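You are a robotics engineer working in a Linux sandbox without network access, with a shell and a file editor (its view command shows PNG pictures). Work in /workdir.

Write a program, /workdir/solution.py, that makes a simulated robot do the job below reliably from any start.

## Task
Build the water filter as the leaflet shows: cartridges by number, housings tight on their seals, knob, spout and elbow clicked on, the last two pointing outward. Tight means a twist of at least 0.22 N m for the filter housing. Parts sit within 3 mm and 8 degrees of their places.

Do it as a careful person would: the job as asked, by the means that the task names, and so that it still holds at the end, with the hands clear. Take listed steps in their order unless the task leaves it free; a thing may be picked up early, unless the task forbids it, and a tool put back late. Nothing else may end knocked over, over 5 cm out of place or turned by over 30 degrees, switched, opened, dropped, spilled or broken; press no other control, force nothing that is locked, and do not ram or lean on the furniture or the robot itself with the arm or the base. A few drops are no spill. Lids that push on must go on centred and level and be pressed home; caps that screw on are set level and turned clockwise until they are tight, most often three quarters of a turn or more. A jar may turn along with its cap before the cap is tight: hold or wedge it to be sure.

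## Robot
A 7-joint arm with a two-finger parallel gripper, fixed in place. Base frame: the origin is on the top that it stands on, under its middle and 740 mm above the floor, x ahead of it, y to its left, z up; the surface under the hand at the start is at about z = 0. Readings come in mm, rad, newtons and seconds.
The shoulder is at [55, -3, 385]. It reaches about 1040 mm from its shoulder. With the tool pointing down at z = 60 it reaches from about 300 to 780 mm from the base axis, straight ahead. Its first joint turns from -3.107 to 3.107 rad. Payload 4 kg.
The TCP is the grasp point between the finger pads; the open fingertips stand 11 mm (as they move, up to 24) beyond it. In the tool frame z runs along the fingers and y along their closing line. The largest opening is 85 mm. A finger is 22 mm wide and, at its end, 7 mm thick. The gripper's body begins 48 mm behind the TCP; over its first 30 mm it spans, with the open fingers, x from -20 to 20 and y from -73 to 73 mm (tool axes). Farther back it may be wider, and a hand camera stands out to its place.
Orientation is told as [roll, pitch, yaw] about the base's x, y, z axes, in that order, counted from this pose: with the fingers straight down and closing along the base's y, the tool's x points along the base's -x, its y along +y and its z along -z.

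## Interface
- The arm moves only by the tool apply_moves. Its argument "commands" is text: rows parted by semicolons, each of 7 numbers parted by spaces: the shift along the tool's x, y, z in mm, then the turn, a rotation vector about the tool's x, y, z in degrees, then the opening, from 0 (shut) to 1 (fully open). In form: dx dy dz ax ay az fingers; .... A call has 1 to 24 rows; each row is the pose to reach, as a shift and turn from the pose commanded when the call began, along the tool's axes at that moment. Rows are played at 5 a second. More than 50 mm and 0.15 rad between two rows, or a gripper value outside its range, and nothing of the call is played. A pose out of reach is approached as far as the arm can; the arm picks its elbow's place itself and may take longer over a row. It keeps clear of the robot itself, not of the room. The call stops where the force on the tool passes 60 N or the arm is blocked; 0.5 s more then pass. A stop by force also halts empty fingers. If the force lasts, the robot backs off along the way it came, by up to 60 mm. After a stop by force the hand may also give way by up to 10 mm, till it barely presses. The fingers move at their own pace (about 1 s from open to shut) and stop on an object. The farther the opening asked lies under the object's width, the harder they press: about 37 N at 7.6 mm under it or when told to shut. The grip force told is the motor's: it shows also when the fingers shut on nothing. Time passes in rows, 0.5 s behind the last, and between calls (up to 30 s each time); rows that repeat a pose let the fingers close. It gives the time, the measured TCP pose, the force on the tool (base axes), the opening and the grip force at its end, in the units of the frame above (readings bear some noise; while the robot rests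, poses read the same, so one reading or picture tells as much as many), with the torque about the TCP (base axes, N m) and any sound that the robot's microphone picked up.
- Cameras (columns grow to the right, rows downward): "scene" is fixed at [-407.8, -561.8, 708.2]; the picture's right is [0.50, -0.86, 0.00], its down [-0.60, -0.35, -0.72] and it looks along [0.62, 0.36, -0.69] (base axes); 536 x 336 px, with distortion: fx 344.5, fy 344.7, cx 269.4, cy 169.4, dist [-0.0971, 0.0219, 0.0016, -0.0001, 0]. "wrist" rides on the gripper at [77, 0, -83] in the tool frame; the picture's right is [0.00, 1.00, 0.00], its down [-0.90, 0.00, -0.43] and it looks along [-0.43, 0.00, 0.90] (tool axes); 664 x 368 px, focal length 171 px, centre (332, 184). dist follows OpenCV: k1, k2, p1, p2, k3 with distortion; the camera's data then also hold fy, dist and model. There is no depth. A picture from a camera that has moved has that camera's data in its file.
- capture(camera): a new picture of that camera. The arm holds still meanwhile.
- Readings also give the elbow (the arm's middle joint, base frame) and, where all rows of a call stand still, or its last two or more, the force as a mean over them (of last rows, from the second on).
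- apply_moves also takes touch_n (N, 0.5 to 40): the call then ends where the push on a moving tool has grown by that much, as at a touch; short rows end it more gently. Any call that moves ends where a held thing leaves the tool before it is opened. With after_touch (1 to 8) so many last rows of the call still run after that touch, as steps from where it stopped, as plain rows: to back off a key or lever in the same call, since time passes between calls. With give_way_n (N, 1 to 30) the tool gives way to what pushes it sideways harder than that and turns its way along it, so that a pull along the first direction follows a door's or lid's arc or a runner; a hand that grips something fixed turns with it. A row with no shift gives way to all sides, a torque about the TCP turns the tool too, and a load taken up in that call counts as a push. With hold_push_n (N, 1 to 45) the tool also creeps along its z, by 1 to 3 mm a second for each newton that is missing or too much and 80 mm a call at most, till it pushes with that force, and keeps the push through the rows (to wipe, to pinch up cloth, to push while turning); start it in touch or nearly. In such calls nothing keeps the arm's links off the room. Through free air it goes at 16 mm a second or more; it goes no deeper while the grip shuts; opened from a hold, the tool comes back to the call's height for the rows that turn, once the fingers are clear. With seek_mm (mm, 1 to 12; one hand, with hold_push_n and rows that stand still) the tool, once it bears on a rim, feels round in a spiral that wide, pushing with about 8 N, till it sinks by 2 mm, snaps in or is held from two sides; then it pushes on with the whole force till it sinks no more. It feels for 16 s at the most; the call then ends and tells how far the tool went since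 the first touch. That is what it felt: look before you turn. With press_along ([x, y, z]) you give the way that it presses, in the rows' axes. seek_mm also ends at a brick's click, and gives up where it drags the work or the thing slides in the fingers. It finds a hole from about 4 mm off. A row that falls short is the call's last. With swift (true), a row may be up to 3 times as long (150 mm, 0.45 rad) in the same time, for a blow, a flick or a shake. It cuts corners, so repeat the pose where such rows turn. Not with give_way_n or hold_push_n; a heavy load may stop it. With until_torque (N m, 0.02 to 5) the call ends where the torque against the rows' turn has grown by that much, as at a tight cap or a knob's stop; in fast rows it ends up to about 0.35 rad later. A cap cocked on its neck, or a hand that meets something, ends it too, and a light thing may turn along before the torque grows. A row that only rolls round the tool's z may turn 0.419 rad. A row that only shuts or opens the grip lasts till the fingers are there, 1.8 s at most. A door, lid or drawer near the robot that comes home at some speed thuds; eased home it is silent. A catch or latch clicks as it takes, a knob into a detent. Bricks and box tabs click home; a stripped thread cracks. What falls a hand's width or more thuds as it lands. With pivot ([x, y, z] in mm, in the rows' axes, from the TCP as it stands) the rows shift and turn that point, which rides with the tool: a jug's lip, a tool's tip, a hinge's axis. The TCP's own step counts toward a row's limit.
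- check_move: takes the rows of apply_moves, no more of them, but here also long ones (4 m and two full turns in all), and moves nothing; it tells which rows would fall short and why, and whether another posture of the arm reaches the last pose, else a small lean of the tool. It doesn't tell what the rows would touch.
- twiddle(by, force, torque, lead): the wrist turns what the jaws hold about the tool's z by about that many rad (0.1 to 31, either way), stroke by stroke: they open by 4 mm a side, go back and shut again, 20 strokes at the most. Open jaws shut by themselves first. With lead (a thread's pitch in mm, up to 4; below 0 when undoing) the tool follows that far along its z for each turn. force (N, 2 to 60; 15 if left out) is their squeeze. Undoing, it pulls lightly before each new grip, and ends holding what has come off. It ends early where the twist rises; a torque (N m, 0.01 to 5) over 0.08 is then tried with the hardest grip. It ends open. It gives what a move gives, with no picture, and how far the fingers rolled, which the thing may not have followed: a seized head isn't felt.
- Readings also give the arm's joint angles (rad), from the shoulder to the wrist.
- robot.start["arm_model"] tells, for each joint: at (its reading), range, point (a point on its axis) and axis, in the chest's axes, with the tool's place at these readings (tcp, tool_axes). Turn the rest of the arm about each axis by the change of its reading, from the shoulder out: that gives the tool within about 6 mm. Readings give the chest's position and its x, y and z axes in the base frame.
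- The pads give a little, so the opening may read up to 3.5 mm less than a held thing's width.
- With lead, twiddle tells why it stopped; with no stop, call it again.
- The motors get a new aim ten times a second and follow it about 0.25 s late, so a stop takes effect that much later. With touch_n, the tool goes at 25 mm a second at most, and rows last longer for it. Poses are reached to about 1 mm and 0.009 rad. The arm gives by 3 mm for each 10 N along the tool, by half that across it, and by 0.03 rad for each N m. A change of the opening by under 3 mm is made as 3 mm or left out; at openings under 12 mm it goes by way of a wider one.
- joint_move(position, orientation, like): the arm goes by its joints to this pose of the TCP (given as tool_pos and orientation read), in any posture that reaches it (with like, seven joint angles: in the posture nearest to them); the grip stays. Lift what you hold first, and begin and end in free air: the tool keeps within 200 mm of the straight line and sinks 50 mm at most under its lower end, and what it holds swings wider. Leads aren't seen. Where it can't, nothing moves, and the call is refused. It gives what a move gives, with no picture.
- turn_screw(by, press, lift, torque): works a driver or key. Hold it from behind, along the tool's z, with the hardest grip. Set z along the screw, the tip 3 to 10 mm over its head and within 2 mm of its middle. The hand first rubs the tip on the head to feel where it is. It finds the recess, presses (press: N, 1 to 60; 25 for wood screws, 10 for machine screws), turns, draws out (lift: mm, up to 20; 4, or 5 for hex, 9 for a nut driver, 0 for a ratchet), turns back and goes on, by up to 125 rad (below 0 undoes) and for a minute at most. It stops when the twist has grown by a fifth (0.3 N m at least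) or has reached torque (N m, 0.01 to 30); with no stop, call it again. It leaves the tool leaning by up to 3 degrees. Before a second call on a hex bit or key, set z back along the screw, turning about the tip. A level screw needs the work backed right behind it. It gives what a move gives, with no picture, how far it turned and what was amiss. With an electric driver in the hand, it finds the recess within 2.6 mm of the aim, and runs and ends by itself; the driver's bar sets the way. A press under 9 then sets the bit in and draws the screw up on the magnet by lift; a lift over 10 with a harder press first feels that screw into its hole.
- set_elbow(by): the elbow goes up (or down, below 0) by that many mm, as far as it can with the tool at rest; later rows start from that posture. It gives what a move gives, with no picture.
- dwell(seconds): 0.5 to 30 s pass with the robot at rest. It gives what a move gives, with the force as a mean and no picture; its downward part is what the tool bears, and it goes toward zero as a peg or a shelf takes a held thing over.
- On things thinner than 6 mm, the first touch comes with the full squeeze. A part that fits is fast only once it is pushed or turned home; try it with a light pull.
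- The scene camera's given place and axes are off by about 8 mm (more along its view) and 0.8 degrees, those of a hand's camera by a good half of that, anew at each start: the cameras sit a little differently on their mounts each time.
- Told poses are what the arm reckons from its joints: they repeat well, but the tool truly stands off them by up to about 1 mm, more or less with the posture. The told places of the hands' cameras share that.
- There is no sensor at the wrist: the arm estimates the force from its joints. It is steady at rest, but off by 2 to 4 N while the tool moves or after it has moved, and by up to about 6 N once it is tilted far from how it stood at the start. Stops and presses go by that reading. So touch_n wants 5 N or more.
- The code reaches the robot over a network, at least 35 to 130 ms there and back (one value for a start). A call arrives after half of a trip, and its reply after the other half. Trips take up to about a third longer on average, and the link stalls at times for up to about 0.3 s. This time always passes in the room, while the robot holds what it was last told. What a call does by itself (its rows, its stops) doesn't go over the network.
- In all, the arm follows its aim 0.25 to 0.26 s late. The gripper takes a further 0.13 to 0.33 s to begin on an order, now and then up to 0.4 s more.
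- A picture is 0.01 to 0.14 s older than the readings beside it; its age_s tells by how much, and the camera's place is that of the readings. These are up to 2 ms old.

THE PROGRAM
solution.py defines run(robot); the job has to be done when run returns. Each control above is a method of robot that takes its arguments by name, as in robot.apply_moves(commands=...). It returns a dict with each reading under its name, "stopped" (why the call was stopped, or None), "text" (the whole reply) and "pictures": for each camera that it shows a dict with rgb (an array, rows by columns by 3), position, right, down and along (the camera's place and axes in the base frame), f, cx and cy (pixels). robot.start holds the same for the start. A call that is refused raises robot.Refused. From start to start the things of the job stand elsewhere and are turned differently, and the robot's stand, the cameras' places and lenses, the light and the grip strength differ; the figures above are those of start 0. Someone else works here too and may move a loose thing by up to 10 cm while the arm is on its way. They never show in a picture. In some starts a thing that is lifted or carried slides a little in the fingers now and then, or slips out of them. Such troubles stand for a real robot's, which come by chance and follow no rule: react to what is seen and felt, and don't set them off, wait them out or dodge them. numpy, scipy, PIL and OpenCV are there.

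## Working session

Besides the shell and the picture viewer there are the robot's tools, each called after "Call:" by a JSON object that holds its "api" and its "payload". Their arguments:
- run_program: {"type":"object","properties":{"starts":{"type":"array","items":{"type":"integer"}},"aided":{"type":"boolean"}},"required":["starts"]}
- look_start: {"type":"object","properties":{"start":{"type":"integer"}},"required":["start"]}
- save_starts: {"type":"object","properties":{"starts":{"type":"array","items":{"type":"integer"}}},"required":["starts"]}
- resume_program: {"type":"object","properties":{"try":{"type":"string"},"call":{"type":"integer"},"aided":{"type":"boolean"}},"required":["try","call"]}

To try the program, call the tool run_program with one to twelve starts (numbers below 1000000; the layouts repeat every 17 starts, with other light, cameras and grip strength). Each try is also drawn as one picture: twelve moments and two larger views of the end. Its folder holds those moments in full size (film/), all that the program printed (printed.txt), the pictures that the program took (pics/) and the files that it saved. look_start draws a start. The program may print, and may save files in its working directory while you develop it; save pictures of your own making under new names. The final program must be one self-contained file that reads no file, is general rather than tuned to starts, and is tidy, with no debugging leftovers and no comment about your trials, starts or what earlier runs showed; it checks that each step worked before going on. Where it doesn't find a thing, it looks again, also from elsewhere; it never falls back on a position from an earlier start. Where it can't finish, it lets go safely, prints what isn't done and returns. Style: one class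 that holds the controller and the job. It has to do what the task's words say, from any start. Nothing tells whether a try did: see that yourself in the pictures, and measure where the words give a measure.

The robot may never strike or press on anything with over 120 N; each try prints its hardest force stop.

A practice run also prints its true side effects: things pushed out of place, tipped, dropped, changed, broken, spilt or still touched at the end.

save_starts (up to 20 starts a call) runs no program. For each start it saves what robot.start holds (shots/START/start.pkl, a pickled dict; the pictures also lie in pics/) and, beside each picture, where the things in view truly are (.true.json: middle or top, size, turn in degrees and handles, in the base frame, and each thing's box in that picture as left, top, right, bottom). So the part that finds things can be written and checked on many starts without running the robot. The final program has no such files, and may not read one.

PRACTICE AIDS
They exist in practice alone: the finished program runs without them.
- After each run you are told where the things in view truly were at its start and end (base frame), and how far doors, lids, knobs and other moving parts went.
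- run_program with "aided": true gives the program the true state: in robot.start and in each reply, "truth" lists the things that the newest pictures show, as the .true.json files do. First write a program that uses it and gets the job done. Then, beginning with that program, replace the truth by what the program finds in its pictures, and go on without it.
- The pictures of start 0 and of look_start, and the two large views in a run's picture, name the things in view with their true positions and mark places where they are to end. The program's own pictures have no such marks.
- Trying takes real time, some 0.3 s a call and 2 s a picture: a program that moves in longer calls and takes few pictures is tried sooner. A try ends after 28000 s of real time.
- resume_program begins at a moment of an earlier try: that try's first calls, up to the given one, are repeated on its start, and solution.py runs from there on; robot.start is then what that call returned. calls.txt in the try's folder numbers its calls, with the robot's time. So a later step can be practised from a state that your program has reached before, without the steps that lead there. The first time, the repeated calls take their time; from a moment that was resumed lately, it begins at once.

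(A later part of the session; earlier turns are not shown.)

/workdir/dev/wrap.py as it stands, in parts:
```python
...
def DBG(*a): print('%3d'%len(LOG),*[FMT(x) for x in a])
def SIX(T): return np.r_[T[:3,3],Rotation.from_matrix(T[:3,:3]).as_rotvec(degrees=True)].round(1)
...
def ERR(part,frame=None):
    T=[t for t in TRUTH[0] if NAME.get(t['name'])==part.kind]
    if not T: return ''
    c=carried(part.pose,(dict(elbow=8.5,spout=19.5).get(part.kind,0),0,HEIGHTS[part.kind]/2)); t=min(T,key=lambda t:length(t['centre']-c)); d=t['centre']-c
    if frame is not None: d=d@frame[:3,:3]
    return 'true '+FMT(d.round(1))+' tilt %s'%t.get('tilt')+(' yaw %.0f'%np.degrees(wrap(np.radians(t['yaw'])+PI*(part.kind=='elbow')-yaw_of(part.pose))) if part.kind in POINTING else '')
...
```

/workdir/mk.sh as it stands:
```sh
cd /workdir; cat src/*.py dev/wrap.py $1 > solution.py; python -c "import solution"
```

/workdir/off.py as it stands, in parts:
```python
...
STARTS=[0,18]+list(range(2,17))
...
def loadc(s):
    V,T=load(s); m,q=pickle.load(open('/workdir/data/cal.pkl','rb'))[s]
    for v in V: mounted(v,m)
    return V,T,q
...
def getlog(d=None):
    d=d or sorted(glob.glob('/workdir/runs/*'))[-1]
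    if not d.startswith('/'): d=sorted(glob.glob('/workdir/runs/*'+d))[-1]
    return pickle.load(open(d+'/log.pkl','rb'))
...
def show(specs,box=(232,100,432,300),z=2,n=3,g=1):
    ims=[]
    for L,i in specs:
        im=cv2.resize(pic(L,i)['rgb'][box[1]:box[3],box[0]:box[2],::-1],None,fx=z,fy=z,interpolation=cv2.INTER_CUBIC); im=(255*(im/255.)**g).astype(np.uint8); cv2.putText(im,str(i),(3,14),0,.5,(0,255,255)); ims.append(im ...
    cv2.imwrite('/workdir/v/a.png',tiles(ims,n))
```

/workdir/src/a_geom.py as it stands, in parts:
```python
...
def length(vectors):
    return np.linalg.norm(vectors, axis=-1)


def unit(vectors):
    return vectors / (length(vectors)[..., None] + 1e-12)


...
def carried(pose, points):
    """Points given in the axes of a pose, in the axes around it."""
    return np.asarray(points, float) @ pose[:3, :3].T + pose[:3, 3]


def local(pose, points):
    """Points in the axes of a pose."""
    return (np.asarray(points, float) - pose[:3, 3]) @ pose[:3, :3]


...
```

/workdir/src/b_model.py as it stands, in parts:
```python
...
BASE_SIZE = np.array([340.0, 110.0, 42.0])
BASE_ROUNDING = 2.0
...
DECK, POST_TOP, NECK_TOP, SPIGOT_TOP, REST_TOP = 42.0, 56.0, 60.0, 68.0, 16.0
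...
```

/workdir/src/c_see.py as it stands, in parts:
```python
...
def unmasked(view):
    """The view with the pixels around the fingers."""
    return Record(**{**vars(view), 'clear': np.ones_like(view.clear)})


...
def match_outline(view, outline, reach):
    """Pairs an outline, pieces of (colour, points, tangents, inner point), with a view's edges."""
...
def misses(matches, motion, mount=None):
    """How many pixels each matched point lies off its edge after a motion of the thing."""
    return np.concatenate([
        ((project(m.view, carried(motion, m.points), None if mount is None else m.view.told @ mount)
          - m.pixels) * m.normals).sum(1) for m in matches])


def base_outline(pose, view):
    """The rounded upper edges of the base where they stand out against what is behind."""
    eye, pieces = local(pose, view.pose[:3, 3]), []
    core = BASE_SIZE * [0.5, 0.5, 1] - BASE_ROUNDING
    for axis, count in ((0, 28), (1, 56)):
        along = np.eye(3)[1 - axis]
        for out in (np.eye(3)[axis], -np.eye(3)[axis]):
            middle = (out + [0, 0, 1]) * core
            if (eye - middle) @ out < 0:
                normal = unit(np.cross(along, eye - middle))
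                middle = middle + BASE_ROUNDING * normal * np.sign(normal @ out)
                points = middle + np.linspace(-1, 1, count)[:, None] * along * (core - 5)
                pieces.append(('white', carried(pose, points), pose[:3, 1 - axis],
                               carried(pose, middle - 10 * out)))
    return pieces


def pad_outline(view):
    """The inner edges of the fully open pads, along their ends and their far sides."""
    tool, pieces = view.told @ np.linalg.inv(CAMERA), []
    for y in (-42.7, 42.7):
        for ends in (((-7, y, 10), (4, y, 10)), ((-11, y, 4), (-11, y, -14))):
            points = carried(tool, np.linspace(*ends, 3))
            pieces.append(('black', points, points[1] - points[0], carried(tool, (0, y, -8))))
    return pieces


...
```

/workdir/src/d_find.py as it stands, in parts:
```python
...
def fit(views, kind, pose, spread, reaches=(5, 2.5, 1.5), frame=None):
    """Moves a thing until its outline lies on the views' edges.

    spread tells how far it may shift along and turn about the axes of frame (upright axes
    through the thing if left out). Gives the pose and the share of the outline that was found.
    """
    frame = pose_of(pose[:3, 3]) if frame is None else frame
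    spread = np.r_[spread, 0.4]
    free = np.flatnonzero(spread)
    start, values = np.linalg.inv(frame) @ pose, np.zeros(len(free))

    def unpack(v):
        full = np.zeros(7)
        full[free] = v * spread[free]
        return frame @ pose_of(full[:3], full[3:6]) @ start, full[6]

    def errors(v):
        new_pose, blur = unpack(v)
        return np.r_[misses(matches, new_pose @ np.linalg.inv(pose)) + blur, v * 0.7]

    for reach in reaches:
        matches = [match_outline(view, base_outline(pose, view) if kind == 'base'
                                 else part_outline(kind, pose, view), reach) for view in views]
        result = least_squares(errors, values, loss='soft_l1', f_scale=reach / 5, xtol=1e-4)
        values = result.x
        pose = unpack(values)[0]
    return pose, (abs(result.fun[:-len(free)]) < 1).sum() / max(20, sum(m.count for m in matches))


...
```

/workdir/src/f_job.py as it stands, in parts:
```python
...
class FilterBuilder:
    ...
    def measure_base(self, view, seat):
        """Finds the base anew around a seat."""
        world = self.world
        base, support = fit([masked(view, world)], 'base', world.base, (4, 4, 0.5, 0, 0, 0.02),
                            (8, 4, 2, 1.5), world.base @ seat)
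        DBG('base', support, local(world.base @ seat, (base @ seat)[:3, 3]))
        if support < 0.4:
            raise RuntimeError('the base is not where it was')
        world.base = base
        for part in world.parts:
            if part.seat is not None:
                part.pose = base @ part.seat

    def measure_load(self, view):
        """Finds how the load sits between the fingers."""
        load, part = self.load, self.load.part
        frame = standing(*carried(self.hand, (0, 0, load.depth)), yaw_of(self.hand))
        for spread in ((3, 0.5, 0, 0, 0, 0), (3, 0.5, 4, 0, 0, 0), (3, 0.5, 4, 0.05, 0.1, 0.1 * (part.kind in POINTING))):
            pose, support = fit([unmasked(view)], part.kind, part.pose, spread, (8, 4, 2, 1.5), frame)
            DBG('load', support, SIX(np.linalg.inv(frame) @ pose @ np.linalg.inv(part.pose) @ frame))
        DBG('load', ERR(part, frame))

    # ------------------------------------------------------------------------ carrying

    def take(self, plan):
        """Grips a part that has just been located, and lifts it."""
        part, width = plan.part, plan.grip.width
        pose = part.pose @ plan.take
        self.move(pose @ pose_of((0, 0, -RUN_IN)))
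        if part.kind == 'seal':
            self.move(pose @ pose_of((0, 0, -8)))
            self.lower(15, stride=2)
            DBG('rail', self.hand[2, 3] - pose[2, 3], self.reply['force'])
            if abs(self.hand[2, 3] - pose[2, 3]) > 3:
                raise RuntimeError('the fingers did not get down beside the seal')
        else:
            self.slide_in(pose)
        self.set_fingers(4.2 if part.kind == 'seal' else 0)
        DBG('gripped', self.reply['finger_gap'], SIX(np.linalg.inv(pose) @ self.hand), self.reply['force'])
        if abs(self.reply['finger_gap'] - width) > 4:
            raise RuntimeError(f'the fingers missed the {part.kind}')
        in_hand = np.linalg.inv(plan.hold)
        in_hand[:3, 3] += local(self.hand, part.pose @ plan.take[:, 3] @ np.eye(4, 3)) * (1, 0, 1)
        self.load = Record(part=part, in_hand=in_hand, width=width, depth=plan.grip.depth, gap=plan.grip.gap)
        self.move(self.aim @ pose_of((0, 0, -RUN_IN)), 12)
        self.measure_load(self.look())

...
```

View /workdir/v/a.png

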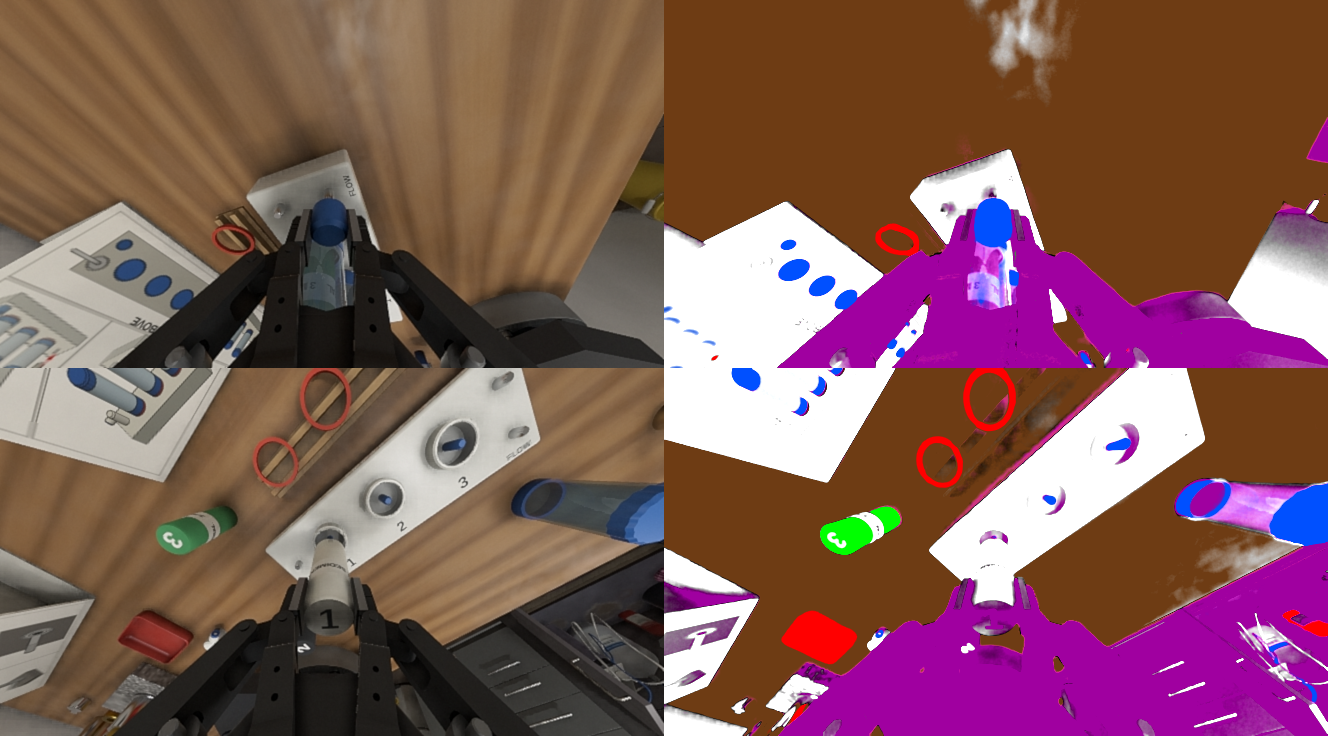

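```bash
cd /workdir && python - <<'E'
s=open('src/c_see.py').read()
a=s.index("def base_outline"); b=s.index("def pad_outline")
s=s[:a]+'''def base_outline(pose, view):
    """The base's rounded edges that stand out: upper ones, but the lower one of a side in view."""
    eye, pieces = local(pose, view.pose[:3, 3]), []
    core = BASE_SIZE / 2 - BASE_ROUNDING
    for axis, count in ((0, 28), (1, 84)):
        along = np.eye(3)[1 - axis]
        for out in (np.eye(3)[axis], -np.eye(3)[axis]):
            middle = out * core + (0, 0, DECK / 2 + core[2] * np.sign(core[axis] - eye @ out))
            normal = unit(np.cross(along, eye - middle))
            middle += BASE_ROUNDING * normal * np.sign(normal @ out)
            points = middle + np.linspace(-1, 1, count)[:, None] * along * (core - 5)
            pieces.append(('white', carried(pose, points), pose[:3, 1 - axis],
                           carried(pose, middle - 10 * out)))
    return pieces


'''+s[b:]
open('src/c_see.py','w').write(s)
exec(open('/workdir/off.py').read())
for s in STARTS:
    V,T,q=loadc(s); V=[v for v in V if length(v.pose[:2,3]-q[:2,3])<330]; out=[]
    for low in (0,1):
        M=[match_outline(v,[p for p in base_outline(q,v) if (p[1][0,2]<20)==low],2.5) for v in V]; r=misses(M,np.eye(4))
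        out.append('n %.2f med %.2f mad %.2f'%(len(r)/sum(m.count for m in M),np.median(r),np.median(abs(r-np.median(r)))))
    print(s,*out,sep=' | ')
E
```

```text
0 | n 0.94 med 0.01 mad 0.12 | n 0.65 med 0.78 mad 0.61
18 | n 0.99 med -0.05 mad 0.11 | n 0.89 med 1.10 mad 0.99
2 | n 0.93 med 0.05 mad 0.08 | n 0.78 med 0.72 mad 0.37
3 | n 0.95 med -0.02 mad 0.09 | n 0.97 med 0.45 mad 0.23
4 | n 1.00 med 0.03 mad 0.13 | n 0.99 med 0.48 mad 0.21
5 | n 1.00 med 0.04 mad 0.10 | n 0.98 med 0.45 mad 0.20
6 | n 0.95 med 0.07 mad 0.16 | n 0.78 med 0.63 mad 0.36
7 | n 1.00 med 0.02 mad 0.09 | n 0.94 med 0.50 mad 0.22
8 | n 0.99 med 0.01 mad 0.11 | n 0.90 med 0.65 mad 0.48
9 | n 0.97 med 0.00 mad 0.11 | n 0.89 med 0.49 mad 0.17
10 | n 0.99 med 0.06 mad 0.10 | n 0.94 med 0.54 mad 0.37
11 | n 0.97 med 0.04 mad 0.16 | n 0.93 med 0.55 mad 0.22
12 | n 0.91 med 0.00 mad 0.09 | n 0.81 med 0.59 mad 0.26
13 | n 0.98 med 0.01 mad 0.10 | n 0.93 med 0.46 mad 0.34
14 | n 0.95 med 0.01 mad 0.08 | n 0.84 med 0.75 mad 0.51
15 | n 0.94 med -0.07 mad 0.15 | n 0.80 med 0.65 mad 0.50
16 | n 0.98 med 0.06 mad 0.10 | n 0.91 med 0.56 mad 0.20
```

```bash
cd /workdir && python - <<'E'
s=open('src/c_see.py').read()
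a=s.index("def base_outline"); b=s.index("def pad_outline")
s=s[:a]+'''def base_outline(pose, view, density=1):
    """The rounded upper edges of the base where they stand out against what is behind."""
    eye, pieces = local(pose, view.pose[:3, 3]), []
    core = BASE_SIZE * [0.5, 0.5, 1] - BASE_ROUNDING
    for axis, count in ((0, 28), (1, 56)):
        along = np.eye(3)[1 - axis]
        for out in (np.eye(3)[axis], -np.eye(3)[axis]):
            middle = (out + [0, 0, 1]) * core
            if (eye - middle) @ out < 0:
                normal = unit(np.cross(along, eye - middle))
                middle = middle + BASE_ROUNDING * normal * np.sign(normal @ out)
                points = middle + np.linspace(-1, 1, count * density)[:, None] * along * (core - 5)
                pieces.append(('white', carried(pose, points), pose[:3, 1 - axis],
                               carried(pose, middle - 10 * out)))
    return pieces


'''+s[b:]
open('src/c_see.py','w').write(s)
s=open('src/d_find.py').read()
s=s.replace("base_outline(pose, view) if","base_outline(pose, view, 3) if")
open('src/d_find.py','w').write(s)
s=open('src/f_job.py').read()
a=s.index("        for spread in ((3, 0.5"); b=s.index("    # ------------------------------------------------------------------------ carrying")
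s=s[:a]+'''        pose, support = fit([unmasked(view)], part.kind, part.pose, (3, 0.5, 0, 0, 0, 0), (8, 4, 2, 1.5), frame)
        DBG('load', part.kind, support, SIX(np.linalg.inv(frame) @ pose @ np.linalg.inv(part.pose) @ frame)[:2], ERR(part, frame))

'''+s[b:]
s=s.replace("raise RuntimeError('the base is not where it was')","return")
s=s.replace("if abs(self.reply['finger_gap'] - width) > 4:","if not -1 - width / 20 < self.reply['finger_gap'] - width < 3 or self.reply['finger_force'] < 3:")
open('src/f_job.py','w').write(s)
E
./mk.sh
```

```text
(no output)
```

Call:
{"api": "run_program", "payload": {"starts": [1,3,9], "aided": true}}

```text
start 1: the program ran to its end; ended at 154 s after 97 calls; force stops 0; side effects: none; picture: runs/019_start1/film.png
truly, at the start (base frame, mm): water filter base middle [436.0, -77.0, 34.0], turned -49.0 degrees; housing seal middle [473.0, 58.0, 19.0], turned -46.0 degrees; sediment cartridge middle [328.0, 183.0, 50.0], turned -75.0 degrees; housing seal middle [535.0, -7.0, 19.0], turned -46.0 degrees; carbon cartridge middle [238.0, 28.0, 50.0], turned 37.0 degrees; housing seal middle [598.0, -72.0, 19.0], turned -46.0 degrees; mineral cartridge middle [402.0, 153.0, 50.0], turned 132.0 degrees; filter housing middle [441.0, -307.0, 58.0], turned -142.0 degrees; filter housing middle [653.0, -259.0, 58.0], turned -44.0 degrees; filter housing middle [742.0, -153.0, 58.0], turned -17.0 degrees; gooseneck spout middle [529.0, -436.0, 65.0], turned -152.0 degrees; inlet elbow middle [154.0, 224.0, 18.0], turned 155.0 degrees; flow knob middle [371.0, 231.0, 13.0], turned -34.0 degrees; seal rest middle [535.0, -7.0, 8.0], turned -46.0 degrees; leaflet middle [667.0, 147.0, 133.0], turned -45.0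 degrees
truly, at the end (base frame, mm): water filter base middle [436.0, -77.0, 34.0], turned -49.0 degrees; housing seal middle [472.0, 59.0, 19.0], turned -40.0 degrees; sediment cartridge middle [328.0, 183.0, 50.0], turned -75.0 degrees; housing seal middle [385.0, -8.0, 45.0], turned -48.0 degrees; carbon cartridge middle [238.0, 28.0, 50.0], turned 37.0 degrees; housing seal middle [443.0, -71.0, 45.0], turned -49.0 degrees; mineral cartridge middle [402.0, 153.0, 50.0], turned 132.0 degrees; filter housing middle [441.0, -307.0, 58.0], turned -142.0 degrees; filter housing middle [653.0, -259.0, 58.0], turned -44.0 degrees; filter housing middle [742.0, -153.0, 58.0], turned -17.0 degrees; gooseneck spout middle [529.0, -436.0, 65.0], turned -152.0 degrees; inlet elbow middle [154.0, 224.0, 18.0], turned 155.0 degrees; flow knob middle [371.0, 231.0, 13.0], turned -34.0 degrees; seal rest middle [536.0, -6.0, 8.0], turned -46.0 degrees; leaflet middle [667.0, 147.0, 133.0], turned -45.0 degrees; scrap tray middle [140.0, 355.0, 11.0], turned -45.0 degrees

start 3: the program ran to its end; ended at 463 s after 215 calls; force stops 0; side effects: wp housing2 is still touched; picture: runs/019_start3/film.png
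truly, at the start (base frame, mm): water filter base middle [495.0, -75.0, 34.0], turned -47.0 degrees; housing seal middle [490.0, 79.0, 19.0], turned -44.0 degrees; sediment cartridge middle [363.0, 173.0, 50.0], turned 138.0 degrees; housing seal middle [555.0, 17.0, 19.0], turned -44.0 degrees; carbon cartridge middle [237.0, -69.0, 50.0], turned 146.0 degrees; housing seal middle [620.0, -45.0, 19.0], turned -44.0 degrees; mineral cartridge middle [353.0, 252.0, 50.0], turned 160.0 degrees; filter housing middle [509.0, -351.0, 58.0], turned 58.0 degrees; filter housing middle [691.0, -280.0, 58.0], turned -84.0 degrees; filter housing middle [753.0, -210.0, 58.0], turned -135.0 degrees; gooseneck spout middle [597.0, -457.0, 65.0], turned 74.0 degrees; inlet elbow middle [246.0, 45.0, 18.0], turned -53.0 degrees; flow knob middle [270.0, 178.0, 13.0], turned -46.0 degrees; seal rest middle [555.0, 17.0, 8.0], turned -44.0 degrees; leaflet middle [682.0, 110.0, 133.0], turned -49.0 degrees
truly, at the end (base frame, mm): water filter base middle [495.0, -75.0, 34.0], turned -47.0 degrees; housing seal middle [559.0, -131.0, 45.0], turned 47.0 degrees; sediment cartridge middle [443.0, -7.0, 92.0], turned 78.0 degrees; carbon cartridge middle [501.0, -69.0, 92.0], turned 156.0 degrees; mineral cartridge middle [559.0, -132.0, 92.0], turned 100.0 degrees; filter housing middle [443.0, -7.0, 104.0], turned 91.0 degrees; filter housing middle [501.0, -69.0, 104.0], turned -125.0 degrees; filter housing middle [559.0, -132.0, 111.0], turned -144.0 degrees; gooseneck spout middle [597.0, -457.0, 65.0], turned 74.0 degrees; inlet elbow middle [246.0, 45.0, 18.0], turned -53.0 degrees; flow knob middle [270.0, 178.0, 13.0], turned -46.0 degrees; seal rest middle [555.0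, 17.0, 8.0], turned -44.0 degrees; leaflet middle [682.0, 110.0, 133.0], turned -49.0 degrees

start 9: the program ran to its end; ended at 609 s after 277 calls; force stops 0; side effects: wp spout is still touched; picture: runs/019_start9/film.png
truly, at the start (base frame, mm): water filter base middle [389.0, 65.0, 34.0], turned -126.0 degrees; housing seal middle [607.0, 40.0, 19.0], turned -134.0 degrees; sediment cartridge middle [704.0, 121.0, 50.0], turned -148.0 degrees; housing seal middle [545.0, -25.0, 19.0], turned -134.0 degrees; carbon cartridge middle [572.0, 249.0, 50.0], turned 33.0 degrees; housing seal middle [483.0, -90.0, 19.0], turned -134.0 degrees; mineral cartridge middle [766.0, 201.0, 50.0], turned 72.0 degrees; filter housing middle [204.0, -100.0, 58.0], turned -151.0 degrees; filter housing middle [281.0, -153.0, 58.0], turned -137.0 degrees; filter housing middle [311.0, -294.0, 58.0], turned -7.0 degrees; gooseneck spout middle [186.0, -212.0, 65.0], turned -112.0 degrees; inlet elbow middle [487.0, 313.0, 18.0], turned -111.0 degrees; flow knob middle [606.0, 177.0, 13.0], turned 83.0 degrees; leaflet middle [639.0, -155.0, 133.0], turned -133.0 degrees
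truly, at the end (base frame, mm): water filter base middle [387.0, 65.0, 34.0], turned -126.0 degrees; sediment cartridge middle [443.0, 128.0, 92.0], turned -148.0 degrees; carbon cartridge middle [393.0, 59.0, 92.0], turned 22.0 degrees; mineral cartridge middle [342.0, -9.0, 92.0], turned -39.0 degrees; filter housing middle [343.0, -9.0, 104.0], turned -59.0 degrees; filter housing middle [393.0, 60.0, 104.0], turned -88.0 degrees; filter housing middle [443.0, 128.0, 104.0], turned 45.0 degrees; gooseneck spout middle [310.0, -82.0, 120.0], turned -125.0 degrees; inlet elbow middle [484.0, 184.0, 60.0], turned -125.0 degrees; flow knob middle [278.0, -37.0, 55.0], turned -9.0 degrees; seal rest middle [545.0, -24.0, 8.0], turned -134.0 degrees; leaflet middle [639.0, -155.0, 133.0], turned -133.0 degrees
```

```bash
cd /workdir && for d in $(ls -d runs/* | tail -3); do echo "## $d"; grep -v -E "locate|guess|leaflet| base |set_elbow" $d/o.txt | awk '/plan (sedi|carb|mine|hous)/{q=1} /plan (seal|knob|elbo|spou)/{q=0} !q||/twid|TEXT|HEARD|Error|END/' | grep -v -E "^ +(File|try|~|Filter|self)" | cut -c1-130; done
```

```text
## runs/019_start1
 27 [2.38 -3.33 -9.96] [0.35 -0.07 0.15] 0.95 0.09
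 51 plan seal 0 [0 24.6 2] [0.04 475.9 40.7 -0.01 0 0] 1
 59 rail -0.46 [-0.2 0.2 1.6]
 60 gripped 6.5 [0.3 -0.7 0.8 -0 -0.2 -0] [1.1 0.7 -1]
 62 load seal 0.67 [3.3 1] true [0.6 0.1 -4.5] tilt 7
 64 load seal 0.63 [3.9 1.7] true [0.8 -0.3 -3.7] tilt 7
 70 check 0.83 [0.5 -0.4 3.7 0.2 -0 0] true [-1.2 -0.7 0.5] tilt 0
 70 plan seal 0 [0 24.6 2] [-0.09 544.7 40.7 -0.06 0 0] 1
 77 rail -1.58 [1.3 0.5 0]
 78 gripped 6.5 [-0.3 -0.2 1.4 -0.2 0 -0.2] [0.8 0.2 0.4]
 80 load seal 0.81 [-0.8 -0.3] true [-0.4 -0.1 -1.2] tilt 1
 82 load seal 0.8 [-0.7 -0.1] true [-0.5 -0.5 -1.2] tilt 1
 88 check 0.9 [0.1 0.3 0.5 -0.4 -0.1 -0] true [0.6 0.1 0.4] tilt 0
 88 plan seal 0.01 [0 24.6 2] [0.2 421.2 40.7 -0.17 0 0] 1
 95 rail -0.83 [0.8 0.4 -0.5]
 96 gripped 6.5 [0.6 -0.3 0.6 -0.1 -0.1 -0.1] [0.9 1.5 -0.8]
 97 TEXT apply_moves 4, -4.363] chest position: [-0.0, 0.0, 384.8] chest axes: [[1.0, 0.0, 0.0], [0.0, 1.0, 0.0], [0.0, 0.0, 1.0]]
tion.py", line 1141, in fetch
    stopped = self.play(spaced(np.array([start, goal]), stride), **stops)
    raise RuntimeError(f'the {kind} slipped out of the fingers')
RuntimeError: the seal slipped out of the fingers

END calls 97 cpu 18 time 154.3
## runs/019_start3
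 27 [2.39 -0.02 0.95] [-0.04 -0.06 0.48] 0.92 0.11
 51 plan seal 0.67 [0 24.6 2] [-0.1 583.3 40.7 -2.11 0 0] 1
 60 rail -1.42 [0.8 0.2 0.9]
 61 gripped 6.3 [0.4 0 1.5 -0.1 0 -0.2] [1.1 0.4 -0.2]
 63 load seal 0.84 [1.1 -0.7] true [0.6 0.1 -1] tilt 0
 65 load seal 0.82 [0.6 -0.4] true [0.5 -0.7 -1.2] tilt 0
 71 check 0.88 [1.2 0.2 3.1 0.7 0.4 -0] true [-0.9 1.3 0.5] tilt 0
 71 plan seal 0.63 [0 24.6 2] [0.01 517.1 40.7 -2.06 0 0] 1
 78 rail -1.58 [0.3 -1.3 1]
 79 gripped 6.3 [-0.3 0.4 1.6 -0.1 -0 0.2] [0.8 -1 0.6]
 81 load seal 0.8 [-0.7 -0.1] true [-0.6 0.6 -1] tilt 0
 83 load seal 0.84 [-1.1 -0.3] true [-0.9 -0.4 -1] tilt 0
 89 check 0.92 [0.4 -0 9.7 -9 -12.9 -0] true [0.4 -0.4 8.5] tilt 17
 89 plan seal 0.74 [0 24.6 2] [0.16 459.1 40.7 -2.03 0 0] 1
 96 rail -1.36 [-0.2 -0.7 0.9]
 97 gripped 6.3 [0.2 -0.2 1.4 -0.1 0 -0.3] [0.2 -0.3 0.2]
 99 load seal 0.81 [0.5 -0.5] true [0.8 0.4 -0.6] tilt 0
101 load seal 0.81 [-0 -0.3] true [0.7 0.6 -0.9] tilt 0
107 check 0.92 [0.8 0.4 1.2 0.2 0.5 0] true [0.5 0.7 0.5] tilt 0
175 twiddle 12.6 6 -4.02 the twist at the wrist rose to the torque asked for [-0.07 0.18 -0.13] [0.9 0.2 -1]
197 twiddle 12.2 6 -4.07 the twist at the wrist rose to the torque asked for [-0.14 0.15 -0.04] [-0.2 0.4 -1.5]
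    raise RuntimeError('the housing did not go onto its neck')
RuntimeError: the housing did not go onto its neck
END calls 215 cpu 26 time 463.2
## runs/019_start9
 29 [1.16 -4 4.6] [-0.46 -0.43 0.05] 0.96 0.12
 53 plan seal 0.01 [0 24.6 2] [-0.16 426.9 40.7 0.24 0 0] 1
 60 rail -0.78 [0.7 -0.2 -0.1]
 61 gripped 6.3 [0.4 0.3 0.8 -0 0.2 0.2] [0.7 -0.6 -0.3]
 63 load seal 0.81 [-0.1 -0.9] true [0.7 -0.2 -0.5] tilt 0
 65 load seal 0.81 [-0.4 -0.7] true [0.9 0.1 -0.3] tilt 1
 71 check 0.86 [-0.2 0.1 9.5 -5.8 5.1 -0] true [1.2 0 8.6] tilt 10
 71 plan seal 0.01 [0 24.6 2] [-0 479.6 40.7 0.26 0 0] 1
 78 rail -1.48 [1.5 -0.5 1.6]
 79 gripped 6.3 [0.3 -0.4 1.4 -0.2 -0.1 -0.1] [1.4 -0.4 0.8]
 81 load seal 0.72 [-1.7 -1] true [-0.5 -0.6 0] tilt 5
 83 load seal 0.7 [-1.2 -0.7] true [-0.4 -0.2 0.3] tilt 5
 89 check 0.89 [-0.3 0 9.5 -4.2 10.2 -0] true [0.3 0.2 8.2] tilt 13
 89 plan seal 0.29 [0 24.6 2] [0.1 527.9 40.7 1.03 0 0] 1
 96 rail -1.07 [0.9 -0.2 1.1]
 97 gripped 6.3 [-0.1 0.4 1.1 -0.1 0.1 -0.2] [1.2 -0.2 0.2]
 99 load seal 0.81 [-1.3 -0.4] true [-0.2 -0 -0] tilt 1
101 load seal 0.84 [-0.9 -0.8] true [-0.6 0.3 -0.9] tilt 1
107 check 0.9 [-0.7 -0.8 -0.7 0.8 -1.1 -0] true [2.4 0.3 0.8] tilt 0
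175 twiddle 12.4 6 -4.5 the twist at the wrist rose to the torque asked for [-0.02 -0.11 -0.06] [0.7 -0.5 -0.3]
197 twiddle 12.5 6 -6.01 the twist at the wrist rose to the torque asked for [0.07 0.22 -0.01] [2.6 -0.5 -1]
219 twiddle 12.5 6 -4.9 the twist at the wrist rose to the torque asked for [-0.01 0.13 0.11] [1.5 -0.7 -0.1]
221 plan knob 17.7 [0 0 18] [0.19 715.6 32.7 -0.46 0.52 -0] 1
228 gripped 27.7 [-0.5 -0.1 0.6 0 0 0] [2.8 -0.7 0.6]
230 load knob 0.77 [-3.2 -0.5] true [1 -0.1 0.7] tilt 0
233 load knob 0.98 [-2.1 -0.7] true [1.6 -0.3 0.4] tilt 0
235 down 43.2 [2 -0.1 -1.1]
240 HEARD snap
240 press -0.25 [0.6 -0.5 1] snap
242 check 1 [0.3 -0.2 -0.8 0.1 -0.5 -0] true [0.2 -0.6 0.4] tilt 0
242 plan elbow 0.8 [25 0 26] [0.65 542.9 41.6 0.56 0 0] 1
250 gripped 16.8 [0 -0.3 0.6 -0.2 -0.1 -0.2] [1.3 0.3 0.8]
252 load elbow 0.32 [0.8 0] true [0.2 -0.4 -0.7] tilt 0 yaw 1
254 load elbow 0.32 [0.6 -0.3] true [0.5 -0.5 -0.1] tilt 0 yaw 1
256 down 43.2 [-1 -2.4 3]
261 HEARD snap
261 press -0.2 [0.2 -0.6 1.2] snap
263 check 0.35 [-0.1 -0 10 2.1 2.2 2.7] true [-0.5 -0.1 0.4] tilt 0 yaw 1
263 plan spout 5.38 [3 0 106] [-1.09 257.7 111.7 -0.88 0.1 0] 1
271 gripped 8.2 [0.1 0.2 0.9 0 -0.1 0.1] [0.5 -2.1 0.7]
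273 load spout 0.38 [0.7 0.1] true [-1.8 0.2 -0] tilt 0 yaw 1
275 load spout 0.24 [-0.3 3.3] true [-1.5 0.1 -0.9] tilt 0 yaw 1
277 down 54.6 [1.6 -1.8 0]
Traceback (most recent call last):
RuntimeError: the spout did not go onto its post

END calls 277 cpu 29 time 609.1
```

```bash
cd /workdir && awk '$1>107' runs/019_start3/o.txt | grep -E "^[0-9]+ (load|down)" | cut -c1-100; echo; awk '$1>200' runs/019_start9/o.txt | grep -E "^[0-9]+ (base|locate)" | cut -c1-100; python - <<'E'
exec(open('/workdir/off.py').read())
S,L=getlog('019_start9'); S,M=getlog('019_start3'); S,N=getlog('019_start1')
print([(i+1,t['centre'][:2]) for i,l in enumerate(L) if l[0]=='capture' and i>50 for t in l[2]['truth'] if 'base' in t['name']][::3])
print(N[96][2]['text'][:330])
show([(L,71),(M,89),(M,107),(N,62),(L,254),(L,263),(L,268),(L,275)],(252,110,412,290),2,4,g=.8)
E
```

```text
116 load sediment 0.56 [-0.6 0.2] true [0.3 -0.1 1.4] tilt 0
118 load sediment 0.31 [-1 0.1] true [0.2 0.5 0.6] tilt 1
120 down 41.1 [0.7 -1.4 1.4]
132 load carbon 0.41 [-1.9 -0.2] true [1.1 0.2 1.5] tilt 0
134 load carbon 0.57 [-2.3 -0] true [1.2 -0.3 1.9] tilt 0
136 down 40.5 [0.1 -0.9 2.3]
148 load mineral 0.84 [-0.7 0.1] true [0.1 -0 1.3] tilt 0
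150 load mineral 0.62 [3.5 -0.4] true [0.8 -0.2 -3.5] tilt 0
152 down 45.3 [0.5 -0.4 0.7]
164 load housing 0.7 [-0.1 -0.1] true [0.4 -0 0.4] tilt 0
166 load housing 0.65 [-0.9 0.1] true [1.1 -0.5 0.4] tilt 0
169 load housing 0.6 [-0.4 -0] true [0 0 0.6] tilt 0
171 down 53 [0.1 -0.2 0.7]
186 load housing 0.7 [-0.1 -0] true [0.2 -0.5 -0.1] tilt 0
188 load housing 0.64 [2.9 -0.2] true [0.5 0.2 -3.3] tilt 0
191 load housing 0.46 [2.4 0.5] true [0.2 0.2 -3.7] tilt 0
193 down 56.3 [0.2 -0.5 1]
208 load housing 0.64 [-0.1 0.2] true [0.1 -0.2 0.3] tilt 0
210 load housing 0.63 [3 -0.3] true [0.2 -0.5 -4.4] tilt 0
213 load housing 0.53 [2.8 0] true [0.8 -0 -4] tilt 0
215 down 57.2 [0.1 -0.8 0.6]

201 locate housing 0.79 true [0.6 0.1 0.5] tilt 0
203 locate housing 0.8 true [0.3 0.7 -1] tilt 0
210 base 0.98 [-0.89 -0.49 -0.02]
213 base 0.99 [0.3 0.35 0]
223 locate knob 0.87 true [0.7 0.3 0] tilt 0
225 locate knob 0.89 true [1 0.2 0.4] tilt 0
233 base 1 [3 -0.01 0.06]
245 locate elbow 0.8 true [1 0 0] tilt 0 yaw -0
247 locate elbow 0.79 true [1.1 -0.1 -0.1] tilt 0 yaw -0
254 base 1 [-0 -1.48 0.03]
266 locate spout 0.45 true [1.2 1.1 -0.7] tilt 0 yaw 1
268 locate spout 0.48 true [1.2 1.9 -0.8] tilt 0 yaw 2
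275 base 1 [0 -2.13 -0.05]
[(53, [389.0, 65.0]), (63, [389.0, 65.0]), (73, [389.0, 65.0]), (83, [389.0, 65.0]), (93, [389.0, 65.0]), (107, [389.0, 65.0]), (116, [389.0, 65.0]), (125, [389.0, 65.0]), (134, [389.0, 65.0]), (143, [389.0, 65.0]), (155, [389.0, 65.0]), (164, [389.0, 65.0]), (177, [389.0, 65.0]), (186, [389.0, 65.0]), (199, [388.0, 65.0]), (208, [388.0, 65.0]), (221, [387.0, 65.0]), (230, [387.0, 65.0]), (245, [387.0, 65.0]), (254, [387.0, 65.0]), (268, [387.0, 65.0])]
time_s: 154.3
tool_pos: [471.8, 83.3, 75.8]
orientation: [0.002, 0.0, -3.114]
force: [1.2, 1.3, -2.9]
moment: [-0.29, 0.17, -0.09]
finger_gap: 4.0
finger_force: 0.1
joint angles: [0.237, 0.803, 0.056, 1.957, -0.101, 0.386, -0.075]
elbow: [356.0, 65.9, 677.0]
joints allow a turn about the tool's z of: [4.014, -4.363]
chest positi
```

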